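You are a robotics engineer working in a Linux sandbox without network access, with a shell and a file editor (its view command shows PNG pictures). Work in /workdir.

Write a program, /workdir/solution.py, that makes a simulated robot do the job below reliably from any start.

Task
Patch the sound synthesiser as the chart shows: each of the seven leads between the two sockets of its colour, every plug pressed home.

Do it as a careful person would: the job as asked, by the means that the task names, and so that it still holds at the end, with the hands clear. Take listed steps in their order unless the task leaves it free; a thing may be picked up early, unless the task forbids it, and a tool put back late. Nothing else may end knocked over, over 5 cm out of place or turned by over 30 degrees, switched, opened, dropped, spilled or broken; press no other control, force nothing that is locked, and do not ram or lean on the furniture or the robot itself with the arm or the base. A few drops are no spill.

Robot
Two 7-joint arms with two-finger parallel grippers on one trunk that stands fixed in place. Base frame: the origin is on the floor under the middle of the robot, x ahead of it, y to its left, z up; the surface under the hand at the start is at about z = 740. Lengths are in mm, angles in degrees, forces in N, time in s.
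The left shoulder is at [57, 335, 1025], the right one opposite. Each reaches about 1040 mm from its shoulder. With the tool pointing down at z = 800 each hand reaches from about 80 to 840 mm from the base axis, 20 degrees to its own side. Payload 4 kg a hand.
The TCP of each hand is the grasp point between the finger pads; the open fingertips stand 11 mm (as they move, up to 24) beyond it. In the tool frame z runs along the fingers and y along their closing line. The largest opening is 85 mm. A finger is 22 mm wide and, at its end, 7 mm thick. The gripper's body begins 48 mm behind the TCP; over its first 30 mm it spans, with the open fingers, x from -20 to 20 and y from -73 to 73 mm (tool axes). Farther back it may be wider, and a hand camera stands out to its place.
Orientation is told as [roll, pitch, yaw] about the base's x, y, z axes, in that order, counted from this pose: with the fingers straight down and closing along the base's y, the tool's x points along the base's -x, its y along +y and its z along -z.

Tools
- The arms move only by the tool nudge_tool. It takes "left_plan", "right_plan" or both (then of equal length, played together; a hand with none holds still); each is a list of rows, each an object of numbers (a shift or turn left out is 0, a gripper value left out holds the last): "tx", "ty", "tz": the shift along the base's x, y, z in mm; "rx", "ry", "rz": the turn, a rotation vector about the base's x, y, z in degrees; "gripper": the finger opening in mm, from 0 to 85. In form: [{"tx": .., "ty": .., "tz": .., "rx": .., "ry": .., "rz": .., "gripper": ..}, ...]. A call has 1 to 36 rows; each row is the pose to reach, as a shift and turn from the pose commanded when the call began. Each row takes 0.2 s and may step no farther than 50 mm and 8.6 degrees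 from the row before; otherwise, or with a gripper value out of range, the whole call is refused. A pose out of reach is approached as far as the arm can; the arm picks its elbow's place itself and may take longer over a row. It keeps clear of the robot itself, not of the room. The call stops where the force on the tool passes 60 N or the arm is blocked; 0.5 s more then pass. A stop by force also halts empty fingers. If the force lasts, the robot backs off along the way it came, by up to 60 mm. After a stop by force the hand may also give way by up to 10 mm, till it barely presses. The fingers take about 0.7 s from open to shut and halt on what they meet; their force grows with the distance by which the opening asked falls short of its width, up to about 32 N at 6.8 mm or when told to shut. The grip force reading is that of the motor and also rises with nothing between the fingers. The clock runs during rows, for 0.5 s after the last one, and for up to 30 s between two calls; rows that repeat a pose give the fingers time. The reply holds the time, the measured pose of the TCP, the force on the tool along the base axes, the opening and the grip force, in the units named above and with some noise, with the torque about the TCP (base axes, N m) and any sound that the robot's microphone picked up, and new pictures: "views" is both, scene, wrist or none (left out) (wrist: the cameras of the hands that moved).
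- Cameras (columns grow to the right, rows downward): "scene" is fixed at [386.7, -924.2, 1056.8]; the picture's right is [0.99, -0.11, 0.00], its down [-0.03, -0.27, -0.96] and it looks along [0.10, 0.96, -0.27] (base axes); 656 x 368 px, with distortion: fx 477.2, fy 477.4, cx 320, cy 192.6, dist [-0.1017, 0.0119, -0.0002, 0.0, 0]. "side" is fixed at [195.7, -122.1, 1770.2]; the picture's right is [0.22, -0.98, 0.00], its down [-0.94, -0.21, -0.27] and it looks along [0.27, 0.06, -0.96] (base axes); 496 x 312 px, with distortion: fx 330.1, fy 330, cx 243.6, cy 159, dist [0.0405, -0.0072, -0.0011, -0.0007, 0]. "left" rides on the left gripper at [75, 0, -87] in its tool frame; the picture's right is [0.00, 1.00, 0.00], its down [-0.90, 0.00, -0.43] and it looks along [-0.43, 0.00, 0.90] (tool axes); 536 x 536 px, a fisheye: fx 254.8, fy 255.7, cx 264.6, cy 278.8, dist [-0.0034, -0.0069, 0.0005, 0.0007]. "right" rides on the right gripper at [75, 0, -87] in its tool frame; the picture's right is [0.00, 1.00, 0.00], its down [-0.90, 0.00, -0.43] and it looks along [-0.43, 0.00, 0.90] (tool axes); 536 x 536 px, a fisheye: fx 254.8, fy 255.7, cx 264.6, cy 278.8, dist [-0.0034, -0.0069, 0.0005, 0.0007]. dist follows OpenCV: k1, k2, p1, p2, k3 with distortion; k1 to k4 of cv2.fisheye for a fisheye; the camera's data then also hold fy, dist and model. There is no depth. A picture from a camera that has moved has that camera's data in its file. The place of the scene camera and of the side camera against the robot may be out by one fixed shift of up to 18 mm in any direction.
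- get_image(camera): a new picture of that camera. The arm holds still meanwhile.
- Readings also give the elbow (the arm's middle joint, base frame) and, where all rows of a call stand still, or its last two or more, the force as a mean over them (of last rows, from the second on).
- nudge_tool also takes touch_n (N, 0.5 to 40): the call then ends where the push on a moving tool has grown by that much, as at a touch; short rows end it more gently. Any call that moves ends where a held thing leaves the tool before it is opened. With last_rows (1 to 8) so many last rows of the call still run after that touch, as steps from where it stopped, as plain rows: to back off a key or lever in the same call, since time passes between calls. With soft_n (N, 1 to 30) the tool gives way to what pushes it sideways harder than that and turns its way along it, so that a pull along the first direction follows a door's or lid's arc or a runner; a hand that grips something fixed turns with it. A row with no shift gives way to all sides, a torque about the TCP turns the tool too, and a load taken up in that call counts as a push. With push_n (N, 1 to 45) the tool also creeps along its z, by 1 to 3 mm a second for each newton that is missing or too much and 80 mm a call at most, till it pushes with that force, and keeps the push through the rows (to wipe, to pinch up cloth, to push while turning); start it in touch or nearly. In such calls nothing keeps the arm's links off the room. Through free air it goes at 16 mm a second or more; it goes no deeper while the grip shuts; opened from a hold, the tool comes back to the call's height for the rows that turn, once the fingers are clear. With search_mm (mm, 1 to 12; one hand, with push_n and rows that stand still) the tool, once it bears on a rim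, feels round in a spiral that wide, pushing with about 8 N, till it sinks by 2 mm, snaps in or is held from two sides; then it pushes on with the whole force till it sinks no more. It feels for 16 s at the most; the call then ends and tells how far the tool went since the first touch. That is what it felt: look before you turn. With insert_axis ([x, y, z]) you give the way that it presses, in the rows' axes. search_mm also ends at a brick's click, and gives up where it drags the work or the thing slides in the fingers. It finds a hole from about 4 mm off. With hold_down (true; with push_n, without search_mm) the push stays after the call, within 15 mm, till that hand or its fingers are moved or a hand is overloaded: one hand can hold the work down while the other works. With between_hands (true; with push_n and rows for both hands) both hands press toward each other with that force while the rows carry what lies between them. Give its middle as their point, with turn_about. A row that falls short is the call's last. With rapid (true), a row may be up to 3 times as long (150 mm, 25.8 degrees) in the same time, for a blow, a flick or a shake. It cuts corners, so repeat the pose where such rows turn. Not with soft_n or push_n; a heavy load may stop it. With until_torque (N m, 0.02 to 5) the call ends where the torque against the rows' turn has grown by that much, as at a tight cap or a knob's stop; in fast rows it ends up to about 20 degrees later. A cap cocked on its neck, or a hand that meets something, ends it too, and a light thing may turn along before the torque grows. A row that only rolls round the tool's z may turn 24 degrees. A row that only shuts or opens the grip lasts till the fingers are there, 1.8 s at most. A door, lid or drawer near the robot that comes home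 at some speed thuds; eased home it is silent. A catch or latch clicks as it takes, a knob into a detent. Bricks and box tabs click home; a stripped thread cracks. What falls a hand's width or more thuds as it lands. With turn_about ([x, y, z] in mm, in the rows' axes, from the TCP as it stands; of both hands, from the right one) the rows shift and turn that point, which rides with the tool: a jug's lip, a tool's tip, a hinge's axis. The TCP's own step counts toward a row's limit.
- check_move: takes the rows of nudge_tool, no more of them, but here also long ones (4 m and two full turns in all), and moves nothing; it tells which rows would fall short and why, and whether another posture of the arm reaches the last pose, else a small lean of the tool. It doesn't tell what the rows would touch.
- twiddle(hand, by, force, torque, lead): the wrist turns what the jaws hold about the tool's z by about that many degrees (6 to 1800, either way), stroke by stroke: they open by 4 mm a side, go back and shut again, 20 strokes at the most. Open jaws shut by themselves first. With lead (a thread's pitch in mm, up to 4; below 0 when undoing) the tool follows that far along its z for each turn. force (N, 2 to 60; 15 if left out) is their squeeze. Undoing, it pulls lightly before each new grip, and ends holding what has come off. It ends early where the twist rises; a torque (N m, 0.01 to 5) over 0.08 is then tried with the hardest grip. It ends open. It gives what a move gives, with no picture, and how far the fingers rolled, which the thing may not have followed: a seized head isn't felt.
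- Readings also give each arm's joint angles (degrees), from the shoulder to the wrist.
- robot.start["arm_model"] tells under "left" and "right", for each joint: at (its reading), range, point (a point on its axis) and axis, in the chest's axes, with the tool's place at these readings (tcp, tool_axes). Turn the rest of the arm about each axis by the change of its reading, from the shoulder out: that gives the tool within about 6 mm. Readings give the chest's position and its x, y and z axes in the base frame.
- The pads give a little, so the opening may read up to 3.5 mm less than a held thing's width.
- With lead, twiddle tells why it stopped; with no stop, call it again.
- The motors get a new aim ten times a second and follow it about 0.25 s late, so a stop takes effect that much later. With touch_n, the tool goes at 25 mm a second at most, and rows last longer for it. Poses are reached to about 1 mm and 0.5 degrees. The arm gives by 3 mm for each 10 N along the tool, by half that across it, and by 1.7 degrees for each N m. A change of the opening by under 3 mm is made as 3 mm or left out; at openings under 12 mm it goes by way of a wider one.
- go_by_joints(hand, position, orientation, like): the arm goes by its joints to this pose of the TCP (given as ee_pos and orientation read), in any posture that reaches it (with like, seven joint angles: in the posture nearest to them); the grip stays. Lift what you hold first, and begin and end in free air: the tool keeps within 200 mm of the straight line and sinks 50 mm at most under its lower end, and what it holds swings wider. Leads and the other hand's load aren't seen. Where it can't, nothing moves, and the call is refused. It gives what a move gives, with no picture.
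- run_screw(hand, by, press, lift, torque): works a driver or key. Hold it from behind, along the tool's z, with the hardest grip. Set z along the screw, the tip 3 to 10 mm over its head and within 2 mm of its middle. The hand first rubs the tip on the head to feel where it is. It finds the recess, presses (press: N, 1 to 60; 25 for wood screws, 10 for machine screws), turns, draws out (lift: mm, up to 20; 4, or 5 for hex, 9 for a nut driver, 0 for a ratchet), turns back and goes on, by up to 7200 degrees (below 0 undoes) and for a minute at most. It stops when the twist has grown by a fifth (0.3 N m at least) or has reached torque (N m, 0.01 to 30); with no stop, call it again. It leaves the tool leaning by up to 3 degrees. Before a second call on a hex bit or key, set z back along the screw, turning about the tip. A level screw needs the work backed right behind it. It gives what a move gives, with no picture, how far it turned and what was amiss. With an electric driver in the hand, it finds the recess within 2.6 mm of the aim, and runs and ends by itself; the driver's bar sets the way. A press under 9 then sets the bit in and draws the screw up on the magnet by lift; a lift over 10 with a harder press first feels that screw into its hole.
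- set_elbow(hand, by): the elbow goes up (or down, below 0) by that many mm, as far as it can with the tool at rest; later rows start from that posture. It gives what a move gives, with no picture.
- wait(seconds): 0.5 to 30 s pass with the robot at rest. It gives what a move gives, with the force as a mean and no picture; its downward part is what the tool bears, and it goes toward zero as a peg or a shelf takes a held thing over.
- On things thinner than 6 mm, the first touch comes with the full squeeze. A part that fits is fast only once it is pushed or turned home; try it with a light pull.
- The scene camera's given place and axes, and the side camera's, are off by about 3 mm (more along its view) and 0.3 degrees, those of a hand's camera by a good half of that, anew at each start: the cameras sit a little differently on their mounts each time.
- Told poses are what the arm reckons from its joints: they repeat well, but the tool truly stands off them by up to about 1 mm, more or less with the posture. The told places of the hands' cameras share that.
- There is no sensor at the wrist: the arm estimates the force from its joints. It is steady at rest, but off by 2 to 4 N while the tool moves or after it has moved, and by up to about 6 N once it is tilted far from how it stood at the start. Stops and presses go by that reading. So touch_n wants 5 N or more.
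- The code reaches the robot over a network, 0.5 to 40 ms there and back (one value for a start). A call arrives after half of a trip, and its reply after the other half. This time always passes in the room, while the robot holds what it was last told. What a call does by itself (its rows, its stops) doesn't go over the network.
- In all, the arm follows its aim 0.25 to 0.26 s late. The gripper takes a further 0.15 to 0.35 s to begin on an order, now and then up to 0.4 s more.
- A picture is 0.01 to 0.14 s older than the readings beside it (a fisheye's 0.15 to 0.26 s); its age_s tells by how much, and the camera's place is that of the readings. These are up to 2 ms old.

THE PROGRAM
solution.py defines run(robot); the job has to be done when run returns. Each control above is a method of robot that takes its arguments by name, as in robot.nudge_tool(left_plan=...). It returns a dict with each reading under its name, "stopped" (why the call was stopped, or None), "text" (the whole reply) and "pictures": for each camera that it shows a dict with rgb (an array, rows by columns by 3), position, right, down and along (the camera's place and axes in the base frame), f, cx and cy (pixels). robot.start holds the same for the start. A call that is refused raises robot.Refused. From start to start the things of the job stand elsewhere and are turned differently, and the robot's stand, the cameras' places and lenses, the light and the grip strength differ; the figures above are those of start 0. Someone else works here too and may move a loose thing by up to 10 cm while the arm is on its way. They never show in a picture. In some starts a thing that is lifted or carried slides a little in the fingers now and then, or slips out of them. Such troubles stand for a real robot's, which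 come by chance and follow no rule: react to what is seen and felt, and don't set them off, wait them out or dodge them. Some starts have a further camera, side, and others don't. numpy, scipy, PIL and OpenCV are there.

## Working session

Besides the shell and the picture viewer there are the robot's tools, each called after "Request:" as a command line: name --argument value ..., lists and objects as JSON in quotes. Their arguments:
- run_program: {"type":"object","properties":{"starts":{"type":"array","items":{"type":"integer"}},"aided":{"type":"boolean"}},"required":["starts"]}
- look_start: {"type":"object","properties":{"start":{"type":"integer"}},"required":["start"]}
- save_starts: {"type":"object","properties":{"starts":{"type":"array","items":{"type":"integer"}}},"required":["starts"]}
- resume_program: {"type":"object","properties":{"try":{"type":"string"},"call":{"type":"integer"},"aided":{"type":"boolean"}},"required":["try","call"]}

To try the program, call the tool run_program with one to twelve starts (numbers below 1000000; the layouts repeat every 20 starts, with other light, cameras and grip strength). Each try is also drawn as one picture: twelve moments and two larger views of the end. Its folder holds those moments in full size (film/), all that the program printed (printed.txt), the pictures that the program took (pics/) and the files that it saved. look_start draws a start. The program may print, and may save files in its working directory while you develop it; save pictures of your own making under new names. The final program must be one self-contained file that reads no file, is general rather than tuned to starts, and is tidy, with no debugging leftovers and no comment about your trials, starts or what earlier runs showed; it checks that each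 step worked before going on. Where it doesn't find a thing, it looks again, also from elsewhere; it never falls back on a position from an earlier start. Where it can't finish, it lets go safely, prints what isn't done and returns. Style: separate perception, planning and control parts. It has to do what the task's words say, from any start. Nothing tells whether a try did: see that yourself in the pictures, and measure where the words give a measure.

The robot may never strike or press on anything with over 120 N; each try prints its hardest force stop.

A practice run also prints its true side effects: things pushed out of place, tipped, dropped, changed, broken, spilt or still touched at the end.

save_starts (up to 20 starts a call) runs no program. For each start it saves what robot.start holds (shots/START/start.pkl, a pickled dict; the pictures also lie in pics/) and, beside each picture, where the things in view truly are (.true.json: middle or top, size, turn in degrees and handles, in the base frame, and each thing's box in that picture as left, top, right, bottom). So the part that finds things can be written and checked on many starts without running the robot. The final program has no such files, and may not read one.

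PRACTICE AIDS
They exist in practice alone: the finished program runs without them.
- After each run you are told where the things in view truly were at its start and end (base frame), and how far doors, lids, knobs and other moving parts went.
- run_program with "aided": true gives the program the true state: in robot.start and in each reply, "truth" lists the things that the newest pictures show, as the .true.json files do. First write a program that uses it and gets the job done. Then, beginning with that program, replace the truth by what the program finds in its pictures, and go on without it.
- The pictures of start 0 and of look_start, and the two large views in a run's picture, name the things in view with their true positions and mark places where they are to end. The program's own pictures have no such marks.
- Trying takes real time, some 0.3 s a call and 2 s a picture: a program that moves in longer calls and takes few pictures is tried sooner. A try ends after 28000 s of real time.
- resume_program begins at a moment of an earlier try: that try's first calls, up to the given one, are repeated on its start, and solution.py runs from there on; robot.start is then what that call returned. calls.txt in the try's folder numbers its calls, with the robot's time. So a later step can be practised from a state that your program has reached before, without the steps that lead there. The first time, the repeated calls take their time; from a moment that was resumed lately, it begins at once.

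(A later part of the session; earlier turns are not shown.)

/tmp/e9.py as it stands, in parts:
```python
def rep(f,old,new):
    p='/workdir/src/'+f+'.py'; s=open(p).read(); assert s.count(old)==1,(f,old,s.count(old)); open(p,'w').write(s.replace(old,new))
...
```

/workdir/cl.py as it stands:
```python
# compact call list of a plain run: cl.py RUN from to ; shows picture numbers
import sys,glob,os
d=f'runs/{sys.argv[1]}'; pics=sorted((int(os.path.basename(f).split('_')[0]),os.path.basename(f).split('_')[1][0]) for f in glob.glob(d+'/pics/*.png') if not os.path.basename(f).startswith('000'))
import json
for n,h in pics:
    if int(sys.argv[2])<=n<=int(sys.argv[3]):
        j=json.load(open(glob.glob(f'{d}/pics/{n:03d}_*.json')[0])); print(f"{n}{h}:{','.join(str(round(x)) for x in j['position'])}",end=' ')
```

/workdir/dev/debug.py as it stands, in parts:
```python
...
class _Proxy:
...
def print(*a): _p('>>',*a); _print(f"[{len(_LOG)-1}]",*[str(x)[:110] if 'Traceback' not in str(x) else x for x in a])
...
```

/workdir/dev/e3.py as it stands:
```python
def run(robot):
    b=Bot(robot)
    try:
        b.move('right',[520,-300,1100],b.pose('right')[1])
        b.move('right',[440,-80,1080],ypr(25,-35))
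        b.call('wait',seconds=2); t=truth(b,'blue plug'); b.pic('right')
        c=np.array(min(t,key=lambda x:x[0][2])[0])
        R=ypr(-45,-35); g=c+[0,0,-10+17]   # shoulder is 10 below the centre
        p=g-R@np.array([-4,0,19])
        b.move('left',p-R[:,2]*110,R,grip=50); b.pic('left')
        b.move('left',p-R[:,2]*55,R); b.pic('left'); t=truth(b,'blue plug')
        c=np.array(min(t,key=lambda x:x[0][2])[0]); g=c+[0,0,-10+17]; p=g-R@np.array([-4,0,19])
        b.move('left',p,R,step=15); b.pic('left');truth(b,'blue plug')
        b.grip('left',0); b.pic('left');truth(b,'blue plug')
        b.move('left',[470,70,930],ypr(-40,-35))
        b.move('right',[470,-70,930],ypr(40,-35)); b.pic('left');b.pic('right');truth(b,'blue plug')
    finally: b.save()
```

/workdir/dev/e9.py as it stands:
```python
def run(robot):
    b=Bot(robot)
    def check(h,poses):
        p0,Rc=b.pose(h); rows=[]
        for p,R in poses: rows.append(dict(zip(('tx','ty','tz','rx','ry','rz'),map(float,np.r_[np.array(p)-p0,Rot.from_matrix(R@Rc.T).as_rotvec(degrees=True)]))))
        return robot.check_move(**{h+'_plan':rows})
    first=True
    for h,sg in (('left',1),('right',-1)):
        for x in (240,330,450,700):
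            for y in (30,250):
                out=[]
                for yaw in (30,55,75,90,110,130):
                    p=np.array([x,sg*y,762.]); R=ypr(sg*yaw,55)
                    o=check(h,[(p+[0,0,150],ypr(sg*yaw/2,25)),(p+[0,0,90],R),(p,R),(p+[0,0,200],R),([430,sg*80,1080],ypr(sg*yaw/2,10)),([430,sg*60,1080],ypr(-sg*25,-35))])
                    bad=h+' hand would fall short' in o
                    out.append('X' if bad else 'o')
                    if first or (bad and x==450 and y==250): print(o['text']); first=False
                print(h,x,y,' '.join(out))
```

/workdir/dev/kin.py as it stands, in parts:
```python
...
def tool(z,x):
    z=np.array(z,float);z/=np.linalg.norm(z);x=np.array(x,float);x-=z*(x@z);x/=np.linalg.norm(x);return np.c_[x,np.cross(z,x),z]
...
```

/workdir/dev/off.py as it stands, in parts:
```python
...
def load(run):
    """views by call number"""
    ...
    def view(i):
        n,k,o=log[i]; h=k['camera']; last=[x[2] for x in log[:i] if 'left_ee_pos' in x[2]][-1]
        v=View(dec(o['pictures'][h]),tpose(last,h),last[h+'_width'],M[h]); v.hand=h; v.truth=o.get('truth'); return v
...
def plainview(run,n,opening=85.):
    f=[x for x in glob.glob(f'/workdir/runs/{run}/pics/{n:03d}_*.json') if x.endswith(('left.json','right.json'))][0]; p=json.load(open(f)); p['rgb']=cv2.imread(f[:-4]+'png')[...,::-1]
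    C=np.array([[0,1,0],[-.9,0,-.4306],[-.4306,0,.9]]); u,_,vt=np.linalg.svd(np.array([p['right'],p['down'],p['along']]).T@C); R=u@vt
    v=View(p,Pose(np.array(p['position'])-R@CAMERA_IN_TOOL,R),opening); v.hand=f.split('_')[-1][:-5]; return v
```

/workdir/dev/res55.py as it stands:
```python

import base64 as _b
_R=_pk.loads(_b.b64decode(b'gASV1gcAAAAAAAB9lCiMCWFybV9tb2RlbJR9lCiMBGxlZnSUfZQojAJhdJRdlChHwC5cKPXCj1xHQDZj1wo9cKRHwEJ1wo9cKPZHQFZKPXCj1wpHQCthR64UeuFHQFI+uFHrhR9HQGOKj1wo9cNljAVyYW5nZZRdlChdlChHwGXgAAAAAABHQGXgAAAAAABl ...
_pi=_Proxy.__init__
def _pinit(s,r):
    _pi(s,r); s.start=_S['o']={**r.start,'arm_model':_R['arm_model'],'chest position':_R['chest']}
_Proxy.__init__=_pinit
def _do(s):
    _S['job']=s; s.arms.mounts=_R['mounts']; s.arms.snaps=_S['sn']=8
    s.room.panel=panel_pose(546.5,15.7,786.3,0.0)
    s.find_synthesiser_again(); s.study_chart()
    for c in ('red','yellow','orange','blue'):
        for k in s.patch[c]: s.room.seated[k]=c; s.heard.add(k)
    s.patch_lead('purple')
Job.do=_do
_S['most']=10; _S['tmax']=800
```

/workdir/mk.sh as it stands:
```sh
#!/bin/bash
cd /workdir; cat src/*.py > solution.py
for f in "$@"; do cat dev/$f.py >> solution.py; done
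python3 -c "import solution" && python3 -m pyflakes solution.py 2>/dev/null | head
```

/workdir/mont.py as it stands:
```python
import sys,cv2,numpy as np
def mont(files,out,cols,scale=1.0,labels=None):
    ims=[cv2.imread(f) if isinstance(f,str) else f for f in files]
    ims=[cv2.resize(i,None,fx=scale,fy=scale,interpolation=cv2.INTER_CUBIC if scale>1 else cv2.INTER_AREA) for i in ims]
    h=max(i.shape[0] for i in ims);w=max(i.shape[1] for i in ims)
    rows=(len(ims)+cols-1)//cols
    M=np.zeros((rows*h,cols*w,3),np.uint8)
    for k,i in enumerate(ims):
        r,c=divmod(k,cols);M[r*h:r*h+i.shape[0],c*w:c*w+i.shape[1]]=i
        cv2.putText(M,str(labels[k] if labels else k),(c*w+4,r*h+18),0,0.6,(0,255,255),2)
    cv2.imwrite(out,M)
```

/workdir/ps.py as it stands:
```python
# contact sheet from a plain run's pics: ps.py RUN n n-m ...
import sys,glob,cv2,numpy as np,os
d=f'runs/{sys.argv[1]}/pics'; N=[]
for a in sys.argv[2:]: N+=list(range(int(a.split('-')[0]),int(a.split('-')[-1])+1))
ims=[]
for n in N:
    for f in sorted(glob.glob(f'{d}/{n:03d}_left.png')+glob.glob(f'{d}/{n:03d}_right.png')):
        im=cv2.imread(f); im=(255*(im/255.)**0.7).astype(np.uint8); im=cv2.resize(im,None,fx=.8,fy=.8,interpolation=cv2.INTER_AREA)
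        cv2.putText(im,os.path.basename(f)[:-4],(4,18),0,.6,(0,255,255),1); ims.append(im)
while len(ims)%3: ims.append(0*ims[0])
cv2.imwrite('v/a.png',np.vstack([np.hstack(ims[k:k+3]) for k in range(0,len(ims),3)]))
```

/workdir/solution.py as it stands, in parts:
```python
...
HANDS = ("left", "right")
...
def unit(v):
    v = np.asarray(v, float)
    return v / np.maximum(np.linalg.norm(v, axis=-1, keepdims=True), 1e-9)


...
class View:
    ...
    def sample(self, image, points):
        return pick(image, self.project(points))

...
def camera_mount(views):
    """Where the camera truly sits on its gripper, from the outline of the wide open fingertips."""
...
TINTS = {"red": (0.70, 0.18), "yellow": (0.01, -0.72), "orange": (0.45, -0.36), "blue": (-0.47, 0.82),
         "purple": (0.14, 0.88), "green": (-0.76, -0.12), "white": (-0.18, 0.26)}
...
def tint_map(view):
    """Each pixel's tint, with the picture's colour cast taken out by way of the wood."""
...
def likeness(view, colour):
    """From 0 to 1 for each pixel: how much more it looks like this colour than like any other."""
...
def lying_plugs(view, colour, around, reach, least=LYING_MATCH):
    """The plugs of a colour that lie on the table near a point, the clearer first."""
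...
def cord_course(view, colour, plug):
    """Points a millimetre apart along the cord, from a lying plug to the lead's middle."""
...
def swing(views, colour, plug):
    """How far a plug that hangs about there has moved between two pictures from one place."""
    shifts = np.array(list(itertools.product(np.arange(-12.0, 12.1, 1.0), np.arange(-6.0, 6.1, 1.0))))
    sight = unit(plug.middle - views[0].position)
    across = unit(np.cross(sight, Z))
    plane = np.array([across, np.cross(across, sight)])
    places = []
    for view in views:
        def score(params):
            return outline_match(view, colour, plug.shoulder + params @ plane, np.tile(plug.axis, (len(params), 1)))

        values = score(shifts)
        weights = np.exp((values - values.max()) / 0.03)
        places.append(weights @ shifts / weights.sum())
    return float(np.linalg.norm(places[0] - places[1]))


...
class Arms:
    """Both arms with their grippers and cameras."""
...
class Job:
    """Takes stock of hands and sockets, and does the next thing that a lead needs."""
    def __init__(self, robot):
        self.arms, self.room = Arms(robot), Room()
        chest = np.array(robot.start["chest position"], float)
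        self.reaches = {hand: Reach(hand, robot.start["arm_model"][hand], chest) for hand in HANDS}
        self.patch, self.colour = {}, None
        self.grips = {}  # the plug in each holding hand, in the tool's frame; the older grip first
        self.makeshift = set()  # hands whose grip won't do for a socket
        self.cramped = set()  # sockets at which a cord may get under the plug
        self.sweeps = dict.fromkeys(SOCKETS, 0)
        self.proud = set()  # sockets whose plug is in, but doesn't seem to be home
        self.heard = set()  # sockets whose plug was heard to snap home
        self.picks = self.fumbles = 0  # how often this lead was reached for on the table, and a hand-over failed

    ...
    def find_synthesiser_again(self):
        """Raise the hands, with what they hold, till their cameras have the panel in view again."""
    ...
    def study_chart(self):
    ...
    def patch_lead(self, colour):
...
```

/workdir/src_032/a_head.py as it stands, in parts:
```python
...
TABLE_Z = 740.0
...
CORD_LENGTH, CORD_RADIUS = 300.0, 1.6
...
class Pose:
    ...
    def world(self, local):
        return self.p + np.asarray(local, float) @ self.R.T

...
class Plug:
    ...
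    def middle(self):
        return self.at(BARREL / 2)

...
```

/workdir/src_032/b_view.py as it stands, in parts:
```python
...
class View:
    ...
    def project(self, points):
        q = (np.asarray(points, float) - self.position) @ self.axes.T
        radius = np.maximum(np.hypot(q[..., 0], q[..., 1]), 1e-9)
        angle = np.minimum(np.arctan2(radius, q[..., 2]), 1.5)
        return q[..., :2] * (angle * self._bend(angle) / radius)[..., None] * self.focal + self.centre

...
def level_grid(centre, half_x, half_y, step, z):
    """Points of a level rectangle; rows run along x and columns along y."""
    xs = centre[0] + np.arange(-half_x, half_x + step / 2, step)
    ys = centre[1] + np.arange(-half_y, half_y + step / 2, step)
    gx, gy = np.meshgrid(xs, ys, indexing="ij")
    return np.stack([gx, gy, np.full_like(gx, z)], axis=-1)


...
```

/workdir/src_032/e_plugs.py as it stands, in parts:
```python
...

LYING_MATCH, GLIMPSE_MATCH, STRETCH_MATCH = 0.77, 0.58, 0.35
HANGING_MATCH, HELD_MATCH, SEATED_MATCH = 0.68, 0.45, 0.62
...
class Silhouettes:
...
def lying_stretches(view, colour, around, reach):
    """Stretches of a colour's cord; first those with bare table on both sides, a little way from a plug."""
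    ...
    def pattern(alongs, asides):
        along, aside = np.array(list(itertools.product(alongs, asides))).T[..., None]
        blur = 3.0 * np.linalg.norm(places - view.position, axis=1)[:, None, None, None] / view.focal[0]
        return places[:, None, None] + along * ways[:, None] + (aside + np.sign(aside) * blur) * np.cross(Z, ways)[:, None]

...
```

View /workdir/v/a.png

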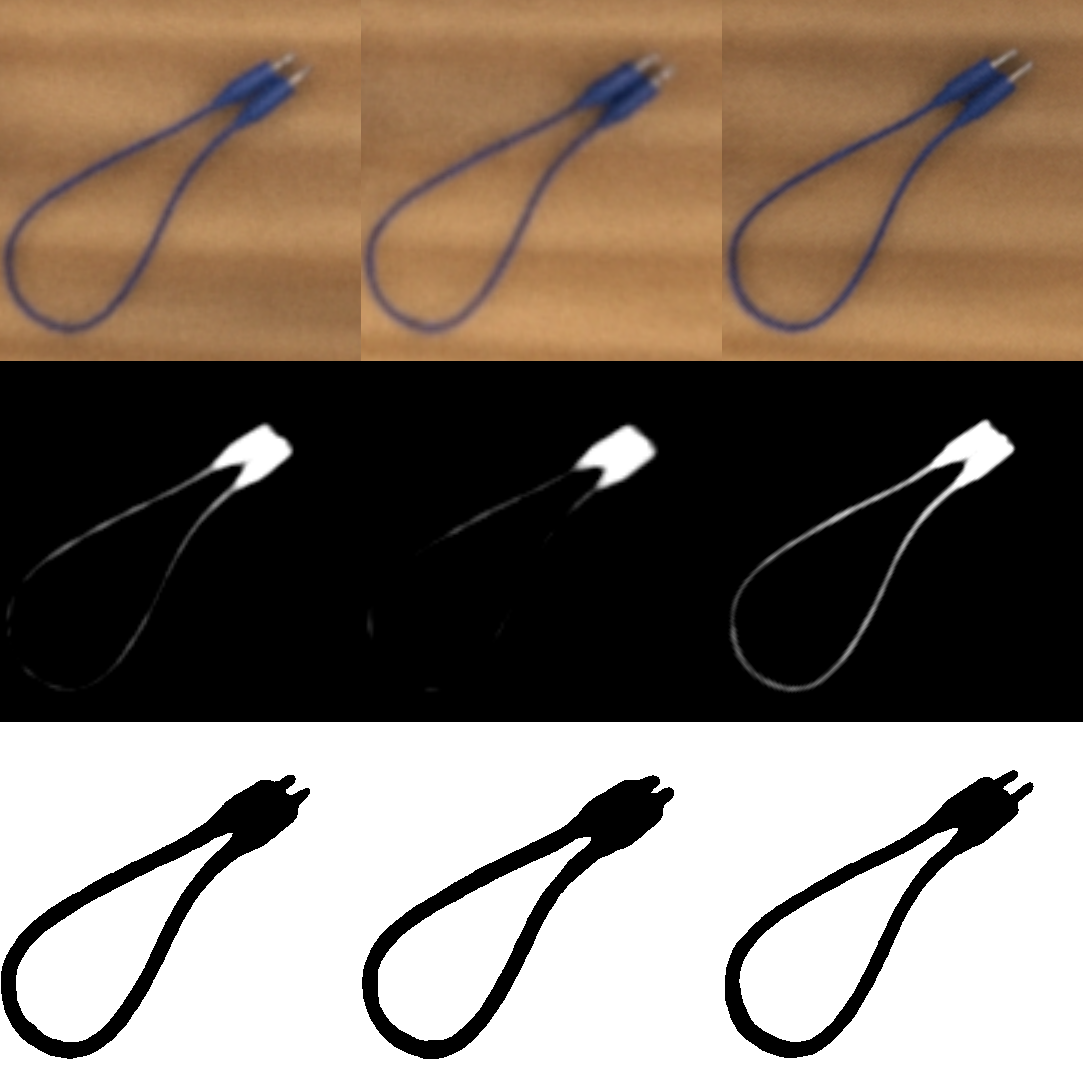

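```bash
cd /workdir && cat > /tmp/t2.py <<'E'
exec(open('/workdir/dev/off.py').read())
import solution as S
from multiprocessing import Pool
runs=sorted(os.path.basename(r) for r in glob.glob('runs/028_*')+glob.glob('runs/032_*'))
def job(run):
    out=[]
    fs=sorted(f for f in glob.glob(f'runs/{run}/pics/00[4-8]_*.json') if f.endswith(('left.json','right.json')))
    for f in fs:
        v=plainview(run,int(os.path.basename(f)[:3]))
        if abs(v.position[2]-1071)>4 or abs(v.position[1])<100: continue
        mag=np.linalg.norm(tint_map(v),axis=2).astype(np.float32)
        for c in TINTS:
            for p in lying_plugs(v,c,v.position,320.)[:2]:
                old=S.likeness; S.likeness=lambda view,colour:mag
                course=S.cord_course(v,c,p)[15:70]; S.likeness=old
                side=np.cross(Z,unit(np.gradient(course,axis=0)))
                t=np.median(v.sample(tint_map(v),course),axis=0)
                l=np.median(v.sample(v.light,course)-v.sample(v.light,np.array([course+7*side,course-7*side])).mean(axis=0))
                out.append((c,run,*t,l,np.median(v.sample(likeness(v,c),course))))
    return out
R=sum(Pool(8).map(job,runs),[])
pickle.dump(R,open('/tmp/cordt.pkl','wb'))
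for c in TINTS:
    a=np.array([r[2:] for r in R if r[0]==c]); m=np.hypot(a[:,0],a[:,1]); d=(np.degrees(np.arctan2(a[:,1],a[:,0]))+150)%360-150
    q=lambda x:np.percentile(x,[3,15,50,85,97]).round(2)
    print(c,len(a),'mag',q(m),'dir',q(d).round(),'light',q(a[:,2]),'like',q(a[:,3]))
E
nproc; time python3 /tmp/t2.py
```

```text
2
red 36 mag [0.28 0.33 0.48 0.56 1.2 ] dir [-5. -2.  3.  6.  8.] light [-0.75 -0.49 -0.44 -0.31 -0.26] like [0.22 0.35 0.58 0.78 1.  ]
yellow 21 mag [0.4  0.45 0.47 0.52 0.55] dir [-89. -88. -88. -87. -87.] light [-0.14 -0.13 -0.08 -0.03 -0.02] like [0.5  0.62 0.67 0.78 0.86]
orange 45 mag [0.26 0.29 0.39 0.49 0.52] dir [-47. -45. -40. -30. -25.] light [-0.46 -0.37 -0.28 -0.21 -0.17] like [0.22 0.34 0.64 0.93 0.96]
blue 21 mag [0.47 0.49 0.55 0.63 0.68] dir [102. 103. 105. 108. 110.] light [-0.37 -0.34 -0.31 -0.26 -0.26] like [0.09 0.14 0.27 0.47 0.61]
purple 32 mag [0.45 0.5  0.64 0.7  0.72] dir [75. 75. 77. 80. 81.] light [-0.43 -0.4  -0.33 -0.28 -0.26] like [0.36 0.46 0.77 0.89 0.92]
green 32 mag [0.29 0.31 0.48 0.53 0.57] dir [201. 201. 203. 206. 208.] light [-0.62 -0.58 -0.52 -0.39 -0.34] like [0.3  0.34 0.64 0.76 0.81]
white 45 mag [0.12 0.25 0.27 0.31 0.34] dir [ -1. 121. 123. 125. 126.] light [-0.    0.12  0.28  0.37  0.48] like [0.28 0.92 0.98 1.   1.  ]
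real	0m21.055s
user	0m38.656s
sys	0m1.221s
```

```bash
cd /workdir && head -4 /tmp/e3.py > /tmp/e9.py && cat >> /tmp/e9.py <<'E'
rep('d_colour','''BACKGROUND_TINTS = [(0.0, 0.0), (0.08, -0.08)]
''','''BACKGROUND_TINTS = [(0.0, 0.0), (0.08, -0.08)]
CORD_HUES = {"red": 6.0, "yellow": -88.0, "orange": -38.0, "blue": 109.0, "purple": 78.0, "green": -161.0}
''')
rep('d_colour','''def woodenness(view, points):''','''def cord_likeness(view, colour):
    """Like likeness, but by the hue of the tint, for blur thins a cord's colour with that of the wood."""
    if colour == "white":
        return likeness(view, colour)
    tint = tint_map(view)
    off = (np.degrees(np.arctan2(tint[..., 1], tint[..., 0])) - CORD_HUES[colour] + 180.0) % 360.0 - 180.0
    result = np.clip(2.5 - np.abs(off) / 8.0, 0.0, 1.0) * np.tanh(np.maximum(np.linalg.norm(tint, axis=-1) - 0.13, 0.0) / 0.15)
    if colour == "blue":  # white has nearly its hue
        result *= view.light < cv2.GaussianBlur(view.light, (0, 0), 5.0)
    return result.astype(np.float32)


def woodenness(view, points):''')
rep('e_plugs','''    like = likeness(view, colour)
    grid = level_grid(around, reach, reach, 2.0, TABLE_Z + CORD_RADIUS)''','''    like = cord_likeness(view, colour)
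    grid = level_grid(around, reach, reach, 2.0, TABLE_Z + CORD_RADIUS)''')
rep('h_job','(lying_plugs, lying_plugs, on_panel, lying_stretches, lying_stretches)','(lying_plugs, lying_plugs, lying_stretches, on_panel, lying_stretches)')
rep('h_job','If that fails, look for it on the panel too, or take it by its cord.','If that fails, take it by its cord, or look for it on the panel.')
E
python3 /tmp/e9.py && ./mk.sh && cat > /tmp/t3.py <<'E'
exec(open('/workdir/dev/off.py').read())
from multiprocessing import Pool
import time
runs=sorted(os.path.basename(r) for r in glob.glob('runs/028_*')+glob.glob('runs/032_*'))
BGR=dict(red=(0,0,255),yellow=(0,255,255),orange=(0,140,255),blue=(255,0,0),purple=(255,0,200),green=(0,200,0),white=(255,255,255))
def job(run):
    cv2.setNumThreads(1)
    L=int(run.split('start')[1])%20; T={}
    for f in glob.glob(f'shots/{L}/pics/*.true.json'):
        d=json.load(open(f))
        for t in (d if isinstance(d,list) else d['things']):
            if t['name'].endswith('patch lead'): T[t['name'].split()[0]]=np.array(t['centre'])
    res={c:[] for c in TINTS}; ims=[]; tm=0
    for f in sorted(f for f in glob.glob(f'runs/{run}/pics/00[4-8]_*.json') if f.endswith(('left.json','right.json'))):
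        v=plainview(run,int(os.path.basename(f)[:3]))
        if abs(v.position[2]-1071)>4 or abs(v.position[1])<100: continue
        im=np.ascontiguousarray((255*(v.rgb[...,::-1]/255.)**.7).astype(np.uint8))
        for c in TINTS:
            t0=time.time(); r=lying_stretches(v,c,v.position,320.); tm=max(tm,time.time()-t0); res[c]+=r
            for p in r:
                a,b=v.project(np.array([p.middle-8*np.cross(Z,p.axis),p.middle+8*np.cross(Z,p.axis)])).round().astype(int)
                cv2.line(im,tuple(map(int,a)),tuple(map(int,b)),BGR[c],1)
        ims.append(im)
    cv2.imwrite(f'/tmp/st_{run}.png',np.hstack(ims))
    return run+f' {tm:.1f}s '+' '.join(f"{c[:2]}{len(r)}"+(f"/{max(p.score for p in r):.2f}" if r else '')+('!%d'%sum(np.linalg.norm(p.middle-T[c])>110 for p in r) if c in T and any(np.linalg.norm(p.middle-T[c])>110 for p in r) else '') for c,r in res.items())
print('\n'.join(Pool(2).map(job,runs)))
E
time python3 /tmp/t3.py
```

```text
multiprocessing.pool.RemoteTraceback: 
"""
Traceback (most recent call last):
  File "/tmp/t3.py", line 24, in job
    cv2.imwrite(f'/tmp/st_{run}.png',np.hstack(ims))
                                     ~~~~~~~~~^^^^^
ValueError: need at least one array to concatenate
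"""

The above exception was the direct cause of the following exception:

Traceback (most recent call last):
  File "/tmp/t3.py", line 26, in <module>
    print('\n'.join(Pool(2).map(job,runs)))
                    ~~~~~~~~~~~^^^^^^^^^^
ValueError: need at least one array to concatenate

real	0m44.491s
user	1m12.155s
sys	0m5.339s
```

```bash
cd /workdir && sed -i 's/abs(v.position\[2\]-1071)>4 or abs(v.position\[1\])<100/abs(v.position[2]-1073)>12 or abs(v.position[1])<100/' /tmp/t3.py && sed -i 's/    cv2.imwrite(f/    if ims: cv2.imwrite(f/' /tmp/t3.py && time python3 /tmp/t3.py
```

```text
028_start40 1.1s re17/0.96!8 ye10/0.98 or19/0.98!6 bl14/1.00!4 pu10/0.99 gr10/0.97 wh20/0.97
028_start47 0.0s re0 ye0 or0 bl0 pu0 gr0 wh0
028_start50 1.1s re18/0.97!8 ye10/0.99 or12/0.92 bl18/0.99!8 pu10/0.98 gr10/0.95 wh20/0.96
028_start52 0.0s re0 ye0 or0 bl0 pu0 gr0 wh0
028_start54 0.9s re10/0.78 ye0 or0 bl7/0.40!7 pu10/0.98 gr7/0.81 wh10/0.69
028_start55 0.8s re10/0.96 ye3/0.36!3 or1/0.36!1 bl6/0.39!6 pu10/0.96 gr10/0.99 wh10/0.56
028_start56 1.1s re18/0.95!8 ye10/0.94 or10/0.80!4 bl18/0.98!8 pu10/1.00 gr10/0.94 wh20/0.99
028_start57 0.0s re0 ye0 or0 bl0 pu0 gr0 wh0
032_start41 1.0s re17/0.96!7 ye11/0.98!1 or19/0.98!3 bl19/0.98!9 pu10/0.99 gr8/0.97 wh20/0.97
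032_start42 1.0s re10/0.93 ye0 or10/0.90 bl9/0.43!9 pu10/0.98 gr9/0.86 wh10/0.65
032_start43 1.1s re18/0.98!9 ye10/0.97 or11/0.78!3 bl20/0.99!10 pu10/0.99 gr10/0.98 wh20/0.98
032_start44 0.9s re18/0.98!8 ye10/0.97 or12/0.94 bl12/1.00!2 pu10/0.99 gr10/0.98 wh20/0.98
032_start45 1.0s re17/0.88!8 ye10/0.98 or11/0.89!1 bl14/0.99!4 pu10/0.95 gr10/0.96 wh20/0.99
032_start46 1.0s re18/0.97!8 ye10/0.97 or18/0.97!4 bl16/0.98!6 pu10/0.99 gr10/0.98 wh20/0.99
032_start48 0.0s re0 ye0 or0 bl0 pu0 gr0 wh0
032_start49 1.4s re16/0.72!7 ye10/0.98 or11/0.86!1 bl13/0.97!3 pu10/0.98 gr9/0.83 wh20/0.99
032_start51 1.1s re19/0.89!9 ye10/0.97 or8/0.59!5 bl16/0.96!6 pu10/0.96 gr10/0.81 wh20/0.93
032_start53 1.2s re18/0.96!8 ye10/0.96 or20/0.97!3 bl10/0.98 pu10/1.00 gr8/0.98 wh20/0.97
032_start75 0.8s re9/0.96 ye0 or0 bl7/0.38!7 pu10/0.96 gr10/0.98 wh10/0.57
032_start77 0.9s re10/0.84 ye0 or2/0.84 bl7/0.42!7 pu10/0.94 gr7/0.82 wh10/0.68
real	0m55.686s
user	1m33.219s
sys	0m6.120s
```

```bash
cd /workdir && python3 -c "
import cv2,numpy as np
cv2.imwrite('v/a.png',cv2.resize(np.vstack([cv2.imread(f'/tmp/st_{r}.png') for r in ('028_start40','032_start51')]),None,fx=1.25,fy=1.25))"
```

```text
(no output)
```

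View /workdir/v/a.png

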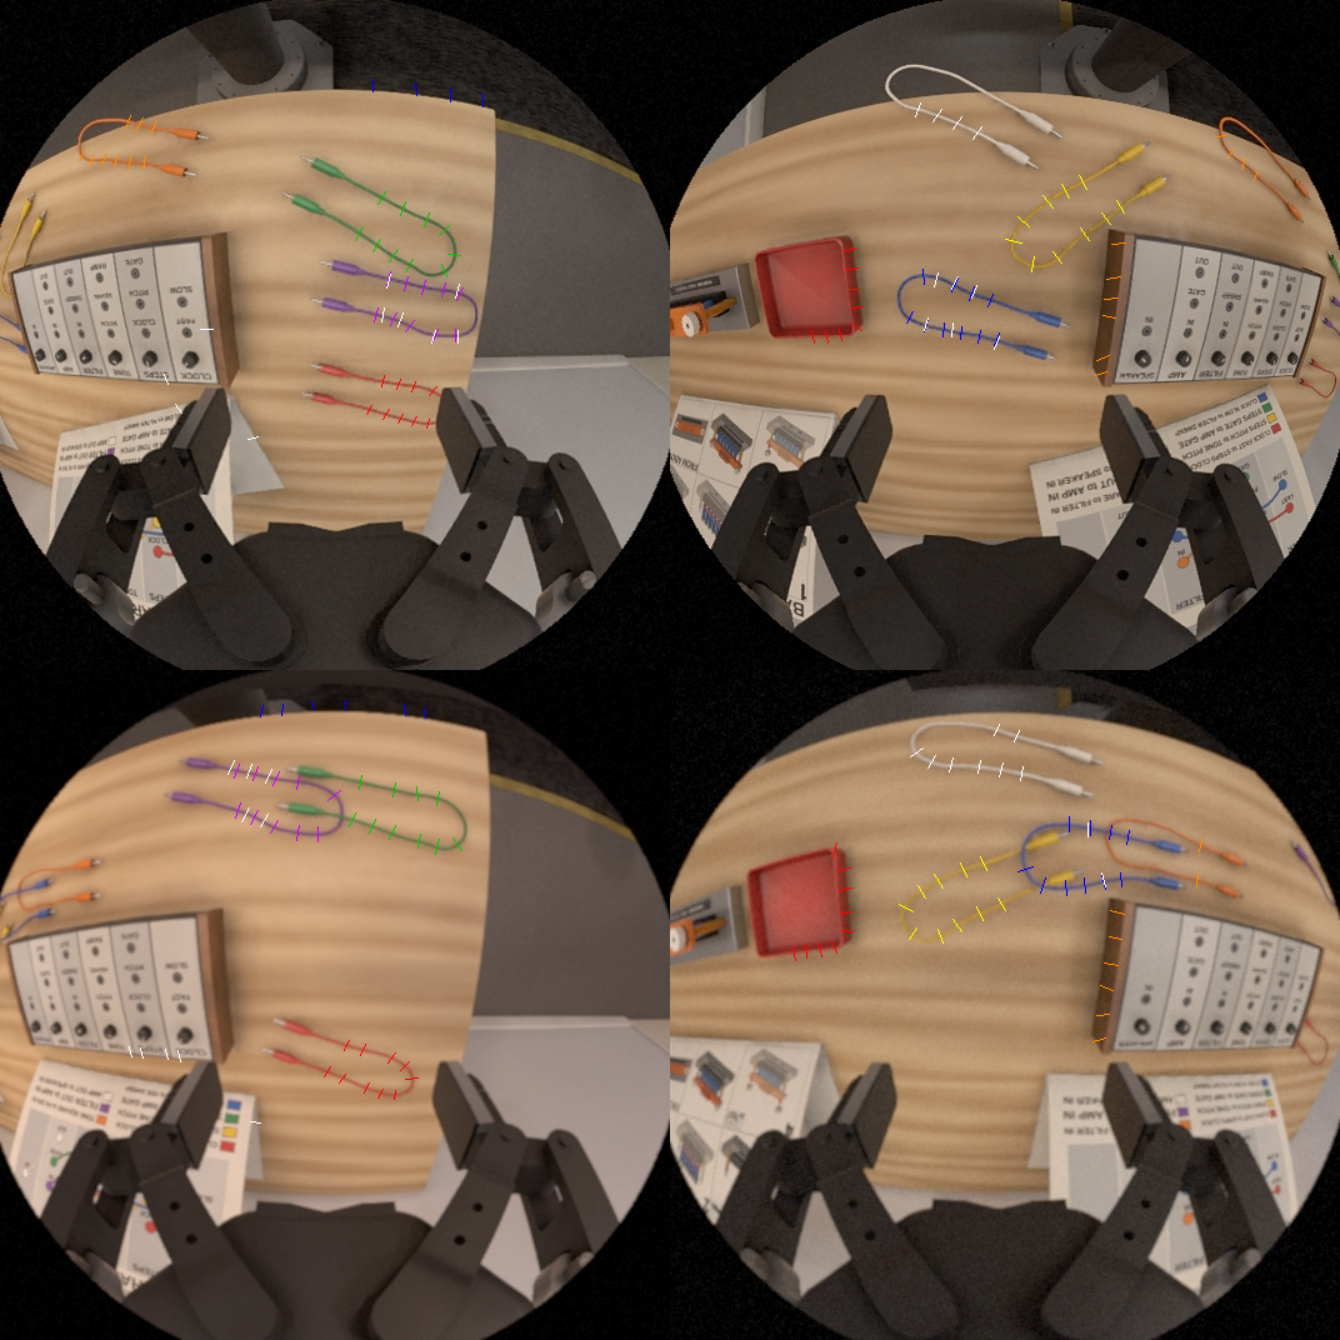

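```bash
cd /workdir && head -4 /tmp/e3.py > /tmp/e9.py && cat >> /tmp/e9.py <<'E'
rep('d_colour','"purple": 78.0, "green": -161.0}','"purple": 78.0, "green": -161.0, "white": 123.0}')
rep('d_colour','''    if colour == "white":
        return likeness(view, colour)
    tint = tint_map(view)
    off''','''    tint = tint_map(view)
    off''')
rep('d_colour','''    if colour == "blue":  # white has nearly its hue
        result *= view.light < cv2.GaussianBlur(view.light, (0, 0), 5.0)
''','''    if colour in ("blue", "white"):  # they have nearly the same hue
        result *= (view.light > cv2.GaussianBlur(view.light, (0, 0), 5.0)) == (colour == "white")
''')
rep('e_plugs','''    beside = pattern(range(-15, 16, 5), [side * gap for side in (-1, 1) for gap in (1.8, 3, 4.5, 6, 8, 10, 12, 14, 16)])
    scores = view.sample(like, pattern(range(-12, 13, 3), [0])).mean(axis=-1) * (0.5 + 0.5 * woodenness(view, beside) ** 3)
''','''    gaps = np.array([1.8, 3.0, 4.5, 6.0, 8.0, 10.0, 12.0, 14.0, 16.0])
    bare = np.minimum(*[woodenness(view, pattern(range(-15, 16, 5), side * gaps)) for side in (-1.0, 1.0)])
    scores = view.sample(like, pattern(range(-12, 13, 3), [0])).mean(axis=-1) * bare ** 1.5
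''')
E
python3 /tmp/e9.py && ./mk.sh && sed -i 's/abs(v.position\[2\]-1073)>12/abs(v.position[2]-1073)>12 and False/; s/00\[4-8\]_/00[5-6]_/' /tmp/t3.py && time python3 /tmp/t3.py
```

```text
028_start40 0.0s re0 ye0 or0 bl0 pu0 gr0 wh0
028_start47 0.0s re0 ye0 or0 bl0 pu0 gr0 wh0
028_start50 0.0s re0 ye0 or0 bl0 pu0 gr0 wh0
028_start52 0.0s re0 ye0 or0 bl0 pu0 gr0 wh0
028_start54 0.0s re0 ye0 or0 bl0 pu0 gr0 wh0
028_start55 0.0s re0 ye0 or0 bl0 pu0 gr0 wh0
028_start56 0.7s re10/0.95 ye10/0.94 or6/0.80 bl10/0.98 pu10/1.00 gr10/0.94 wh8/0.77
028_start57 0.0s re0 ye0 or0 bl0 pu0 gr0 wh0
032_start41 0.7s re10/0.96 ye10/0.98 or17/0.98!1 bl11/0.98!1 pu10/0.99 gr7/0.97 wh6/0.69
032_start42 0.0s re0 ye0 or0 bl0 pu0 gr0 wh0
032_start43 0.7s re8/0.98 ye10/0.97 or6/0.78 bl10/0.99 pu10/0.99 gr9/0.98 wh7/0.73
032_start44 0.7s re10/0.98 ye10/0.97 or12/0.94 bl10/1.00 pu10/0.99 gr10/0.98 wh10/0.74
032_start45 0.6s re9/0.87 ye10/0.98 or11/0.89 bl10/0.99 pu10/0.95 gr10/0.96 wh6/0.76
032_start46 0.8s re10/0.97 ye10/0.97 or14/0.97 bl10/0.98 pu10/0.99 gr10/0.98 wh10/0.74
032_start48 0.0s re0 ye0 or0 bl0 pu0 gr0 wh0
032_start49 0.6s re9/0.72 ye10/0.98 or7/0.86 bl10/0.97 pu10/0.98 gr7/0.82 wh10/0.78
032_start51 0.6s re10/0.89 ye10/0.97 or2/0.59 bl8/0.96 pu9/0.96 gr10/0.81 wh8/0.66
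032_start53 0.6s re10/0.96 ye10/0.96 or13/0.97 bl10/0.98 pu10/1.00 gr5/0.98 wh8/0.70
032_start75 0.0s re0 ye0 or0 bl0 pu0 gr0 wh0
032_start77 0.0s re0 ye0 or0 bl0 pu0 gr0 wh0
real	0m33.820s
user	0m57.318s
sys	0m2.872s
```

```bash
cd /workdir && sed -i 's|axis=-1) - 0.13, 0.0) / 0.15)|axis=-1) - 0.14, 0.0) / 0.1)|' src/d_colour.py && ./mk.sh && sed -i 's/abs(v.position\[2\]-1073)>12 and False/v.position[2]<1050/; s/00\[5-6\]_/00[4-8]_/' /tmp/t3.py && python3 - <<'E'
s=open('/tmp/t3.py').read()
s=s.replace("('!%d'%sum(np.linalg.norm(p.middle-T[c])>110 for p in r) if","('!'+str([(int(p.middle[0]),int(p.middle[1]),round(float(p.score),2)) for p in r if np.linalg.norm(p.middle-T[c])>110][:2]) if")
open('/tmp/t3.py','w').write(s)
E
time python3 /tmp/t3.py
```

```text
028_start40 0.9s re8/0.99 ye10/1.00 or12/0.99![(661, -237, 0.45)] bl10/1.00 pu10/0.99 gr10/0.99 wh4/0.85
028_start47 0.0s re0 ye0 or0 bl0 pu0 gr0 wh0
028_start50 0.9s re10/0.99 ye10/1.00 or12/0.95 bl10/1.00 pu10/0.98 gr10/0.98 wh9/0.83
028_start52 0.0s re0 ye0 or0 bl0 pu0 gr0 wh0
028_start54 0.7s re10/0.88 ye0 or0 bl0 pu10/1.00 gr6/0.90 wh0
028_start55 0.7s re9/0.97 ye0 or0 bl0 pu10/0.95 gr10/0.99 wh0
028_start56 0.8s re10/0.99 ye10/0.98 or8/0.89![(624, -214, 0.42), (510, -216, 0.35)] bl10/1.00 pu10/1.00 gr10/0.97 wh10/0.89
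028_start57 0.0s re0 ye0 or0 bl0 pu0 gr0 wh0
032_start41 0.8s re10/0.98 ye10/1.00 or19/1.00![(397, 82, 0.36), (537, -251, 0.43)] bl11/1.00![(379, 232, 0.49)] pu10/1.00 gr7/0.98 wh7/0.82
032_start42 0.8s re10/0.96 ye0 or10/0.97 bl0 pu10/1.00 gr8/0.94 wh0
032_start43 0.7s re9/0.99 ye10/0.99 or11/0.88![(613, 56, 0.36), (504, -290, 0.43)] bl11/1.00![(418, 280, 0.36)] pu10/1.00 gr10/1.00 wh7/0.85
032_start44 0.7s re10/0.99 ye10/0.99 or12/0.97 bl10/1.00 pu10/1.00 gr10/0.99 wh10/0.86
032_start45 0.8s re9/0.89 ye10/1.00 or11/0.94 bl10/1.00 pu9/0.95 gr10/0.98 wh6/0.88
032_start46 0.7s re10/0.99 ye10/0.99 or16/0.99![(686, -331, 0.4)] bl10/1.00 pu10/1.00 gr10/0.99 wh10/0.87
032_start48 0.0s re0 ye0 or0 bl0 pu0 gr0 wh0
032_start49 0.6s re9/0.80 ye10/1.00 or11/0.93![(545, 60, 0.36), (444, -286, 0.4)] bl10/0.99 pu10/1.00 gr7/0.90 wh10/0.90
032_start51 0.7s re10/0.95 ye10/1.00 or5/0.75![(629, -229, 0.37), (559, -231, 0.37)] bl8/0.97 pu9/0.99 gr10/0.91 wh10/0.80
032_start53 0.7s re10/0.98 ye10/0.99 or14/0.99![(565, -267, 0.36)] bl10/1.00 pu10/1.00 gr5/0.99 wh8/0.83
032_start75 0.6s re9/0.97 ye0 or0 bl0 pu9/0.96 gr10/1.00 wh0
032_start77 0.7s re10/0.93 ye0 or2/0.91 bl0 pu10/0.96 gr5/0.92 wh0
real	0m55.101s
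user	1m32.402s
sys	0m4.604s
```

```bash
cd /workdir && sed -i 's/STRETCH_MATCH = 0.77, 0.58, 0.35/STRETCH_MATCH = 0.77, 0.58, 0.5/' src/e_plugs.py && ./mk.sh && cat > /tmp/t4.py <<'E'
exec(open('/workdir/dev/off.py').read())
from multiprocessing import Pool
runs=sorted(os.path.basename(r) for r in glob.glob('runs/028_*')+glob.glob('runs/032_*'))
def job(run):
    cv2.setNumThreads(1); out=[]
    for f in sorted(f for f in glob.glob(f'runs/{run}/pics/*.json') if f.endswith(('left.json','right.json'))):
        p=json.load(open(f))
        if not(960<p['position'][2]<1000 and p['along'][2]<-0.85 and p['down'][2]>0.3): continue
        n=int(os.path.basename(f).split('_')[0]); v=plainview(run,n)
        if v.tool.R[2,2]>-0.95: continue
        at=v.tool.world((0,0,150.))
        best=max(((p.score,c,p) for c in TINTS for p in lying_plugs(v,c,at,70.)),key=lambda x:-np.linalg.norm(x[2].middle-at),default=None)
        if not best: continue
        c=best[1]; r=lying_stretches(v,c,best[2].at(75.),170.)
        out.append(f"{c[:2]}{len(r)}"+(f"/{r[0].score:.2f}" if r else f'!!({n})'))
        if len(out)==7: break
    return run+' '+' '.join(out)
print('\n'.join(Pool(2).map(job,runs)))
E
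time python3 /tmp/t4.py
```

```text
028_start40 re10/1.00 ye10/1.00 or6/1.00 bl10/1.00 pu10/1.00 gr10/1.00 wh3/0.92
028_start47 re10/1.00 ye10/1.00 or10/1.00 bl10/1.00 pu7/0.97 gr10/0.99 wh9/0.90
028_start50 re10/1.00 ye10/1.00 or10/1.00 bl10/1.00 pu10/0.99 gr9/1.00 wh10/0.92
028_start52 re10/0.99 ye8/1.00 or6/1.00 bl10/1.00 pu4/0.95 gr3/0.99 wh10/0.92
028_start54 re10/0.99 ye10/1.00 or8/1.00 bl10/1.00 gr5/0.94 gr7/0.99 wh10/0.87
028_start55 pu9/0.95 pu0!!(1004) ye10/1.00 pu0!!(1036) pu0!!(1067) pu0!!(1099) or10/0.98
028_start56 re10/1.00 ye10/1.00 or10/0.98 bl10/1.00 pu10/1.00 gr10/0.99 wh9/0.88
028_start57 re10/1.00 ye6/1.00 or7/1.00 bl10/1.00 pu8/0.97 gr10/1.00 wh6/0.93
032_start41 re10/1.00 ye10/1.00 or10/1.00 bl10/1.00 pu10/1.00 gr10/1.00
032_start42 re9/1.00 ye10/1.00 or10/0.99 bl10/1.00 gr9/0.96 gr9/0.99 wh9/0.89
032_start43 pu10/1.00 ye10/1.00 or5/1.00 bl10/1.00 pu10/1.00 gr10/1.00 wh8/0.91
032_start44 re10/1.00 wh7/0.85 or10/1.00 bl10/1.00 pu10/1.00 gr10/1.00 wh10/0.95
032_start45 re9/0.94 ye10/1.00 or10/1.00 bl10/1.00 pu10/1.00 gr10/1.00 wh5/0.92
032_start46 re10/1.00 ye10/0.99 or10/1.00 bl10/1.00 pu10/1.00 gr10/1.00 wh10/0.90
032_start48 re10/1.00 ye8/1.00 or10/0.99 bl10/1.00 pu10/1.00 gr10/1.00 wh10/0.92
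032_start49 re10/0.99 ye10/1.00 or5/1.00 bl10/0.99 pu10/1.00 gr6/1.00 wh10/0.91
032_start51 re10/1.00 ye10/1.00 bl10/1.00 bl10/1.00 bl10/0.99 bl10/1.00 bl10/1.00
032_start53 re10/1.00 ye10/1.00 or9/0.99 bl10/1.00 pu10/1.00 gr6/1.00 wh9/0.88
032_start75 pu10/0.97 ye10/1.00 or10/0.99 bl10/1.00 pu8/0.91 pu8/0.91 gr10/1.00
032_start77 re9/1.00 ye6/1.00 or7/0.99 bl10/1.00 pu9/0.97 gr9/0.99 wh6/0.94
real	0m58.638s
user	1m38.025s
sys	0m3.110s
```

Request:
save_starts --starts '[51]'

```text
shots/51: start.pkl, pics/000_scene.true.json, pics/000_right.true.json, pics/000_left.true.json, pics/000_side.true.json
```

```bash
cd /workdir && cat > dev/pic2call.py <<'E'
import sys,glob,os
run=sys.argv[1]
P=sorted(int(os.path.basename(f).split('_')[0]) for f in glob.glob(f'/workdir/runs/{run}/pics/*.json') if f.endswith(('left.json','right.json')))
P=[p for p in P if p>0]
C=[l.split() for l in open(f'/workdir/runs/{run}/calls.txt') if 'get_image' in l]
print(len(P),len(C),[(p,int(c[0]),c[1]) for p,c in zip(P,C) if p in map(int,sys.argv[2:])])
E
python3 dev/pic2call.py 032_start51 227 229 235; head -3 runs/032_start51/calls.txt; python3 cl.py 032_start44 270 370
```

```text
554 554 [(227, 195, '277.1'), (229, 197, '281.1'), (235, 202, '287.5')]
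1 5.4 s nudge_tool
2 5.5 s get_image
3 8.6 s nudge_tool
273l:317,111,883 275r:375,-122,865 283r:345,-130,877 285l:456,156,985 288l:452,109,895 294r:315,-92,1007 296r:315,-92,1007 298r:315,-92,1007 300r:315,-92,1007 303r:231,26,984 305r:231,26,984 308r:307,26,919 311l:314,2,1008 313l:314,2,1008 315l:314,2,1008 317l:314,2,1008 319l:207,-113,981 322l:206,-113,981 324l:206,-113,981 326l:206,-113,981 332l:314,-49,1008 334l:314,-49,1008 336l:314,-49,1008 338l:314,-49,1008 341l:216,-150,979 343l:216,-150,979 345l:216,-150,979 347l:216,-150,979 350l:384,-107,909 352r:418,-169,865 360r:389,-178,880 362l:339,-48,845 369l:305,-34,852 
```

```bash
cd /workdir && python3 ps.py 032_start44 300 305 308 317 319 322 326 332 338 341 347 350
```

```text
(no output)
```

View /workdir/v/a.png

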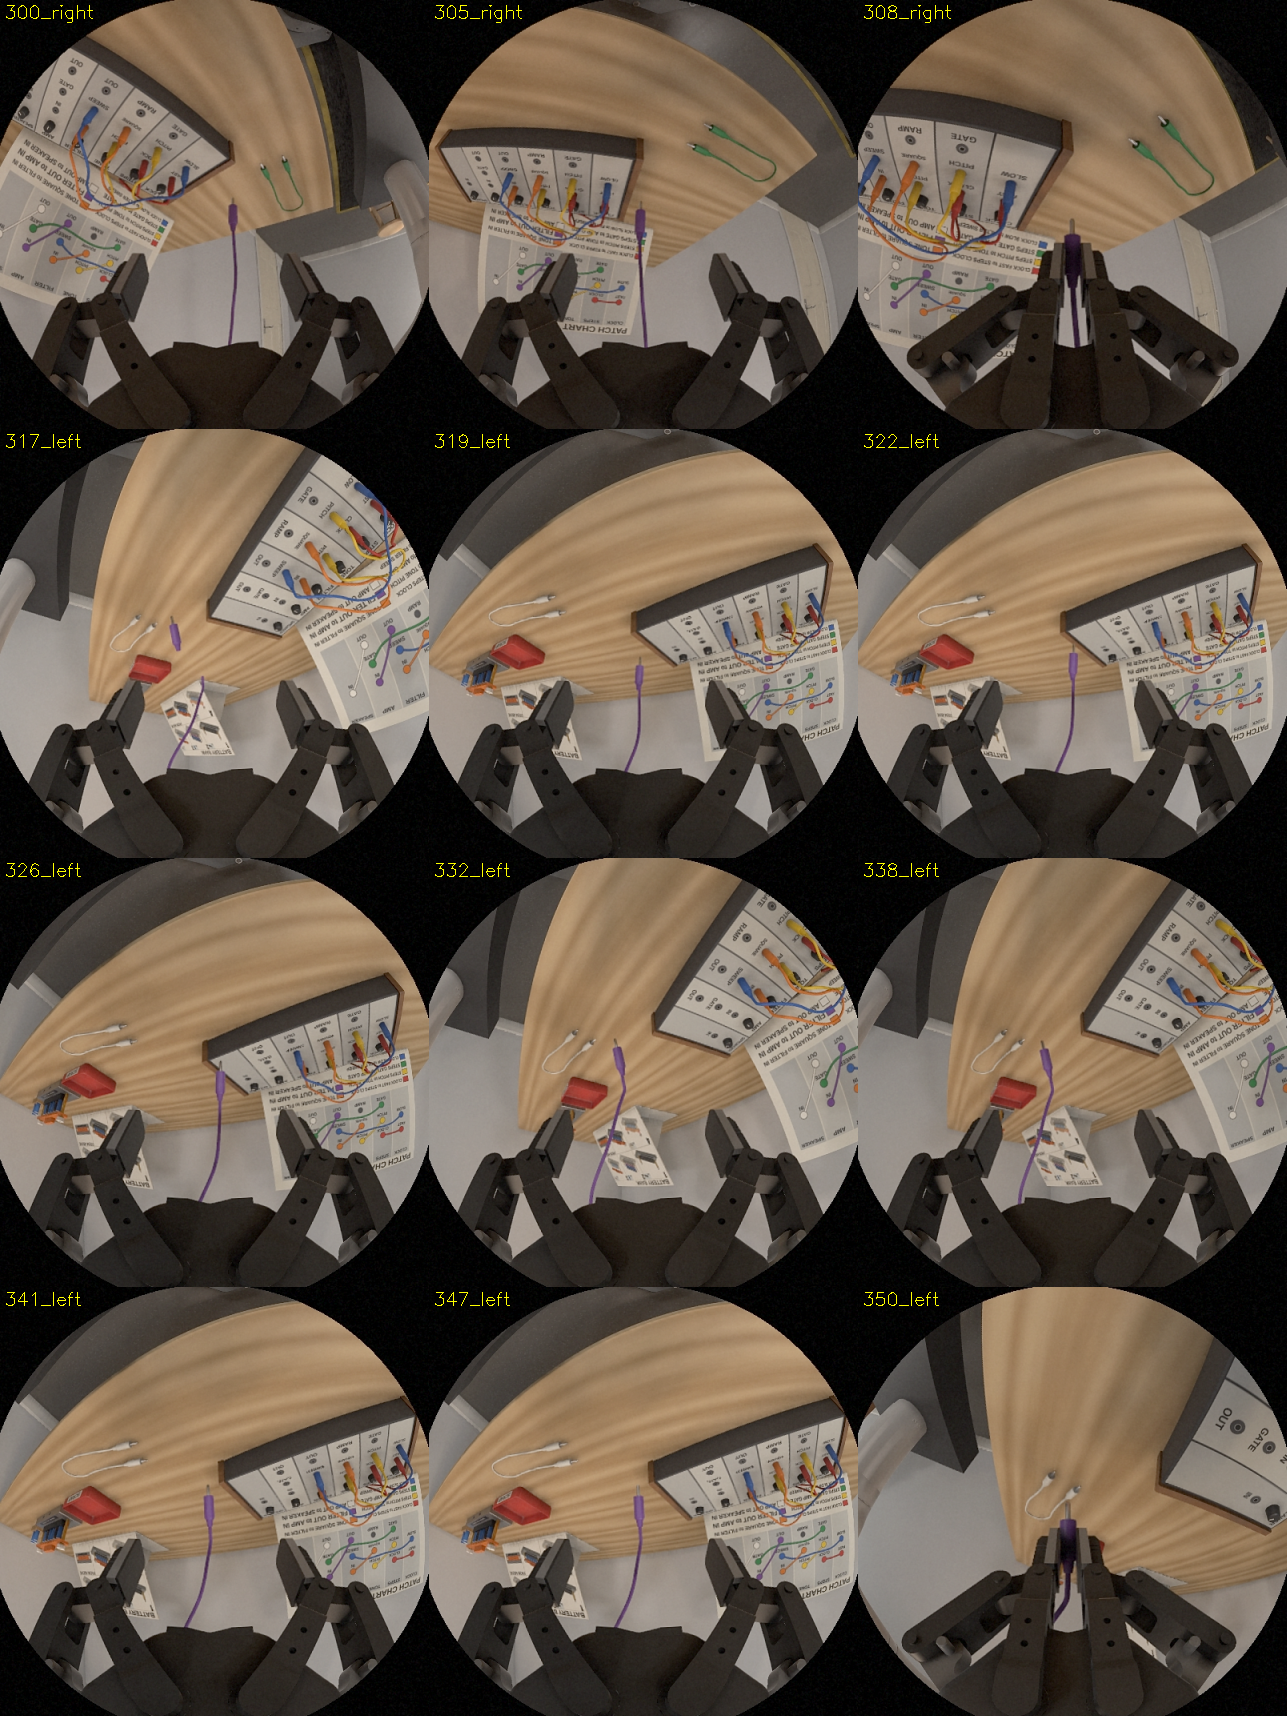

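```bash
cd /workdir && cat > dev/mkplain.py <<'E'
# mkplain.py START done,colours todo,colours -> dev/resp.py
import pickle,base64,sys
sys.path.insert(0,'/workdir')
import numpy as np
from solution import *
st=pickle.load(open(f'/workdir/shots/{sys.argv[1]}/start.pkl','rb')); done=[c for c in sys.argv[2].split(',') if c]; todo=sys.argv[3].split(',')
class R: start=st
A=Arms(R)
M={h:camera_mount([A.view(h,st['pictures'][h])]) for h in HANDS}
S=dict(arm_model=st['arm_model'],chest=st['chest position'],mounts=M)
open('/workdir/dev/resp.py','w').write(f'''
import base64 as _b
_R=_pk.loads(_b.b64decode({base64.b64encode(pickle.dumps(S))!r}))
_pi=_Proxy.__init__
def _pinit(s,r):
    _pi(s,r); s.start=_S['o']={{**r.start,'arm_model':_R['arm_model'],'chest position':_R['chest']}}
_Proxy.__init__=_pinit
def _do(s):
    _S['job']=s; s.arms.mounts=_R['mounts']; s.arms.snaps=_S['sn']={2*len(done)}
    s.find_synthesiser_again(); s.study_chart()
    for c in {done}:
        for k in s.patch[c]: s.room.seated[k]=c; s.heard.add(k)
    for c in {todo}: s.patch_lead(c)
Job.do=_do
_S['most']=10; _S['tmax']=1000
''')
E
python3 dev/mkplain.py 51 red,yellow,orange blue && ./mk.sh debug resp
```

```text
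(no output)
```

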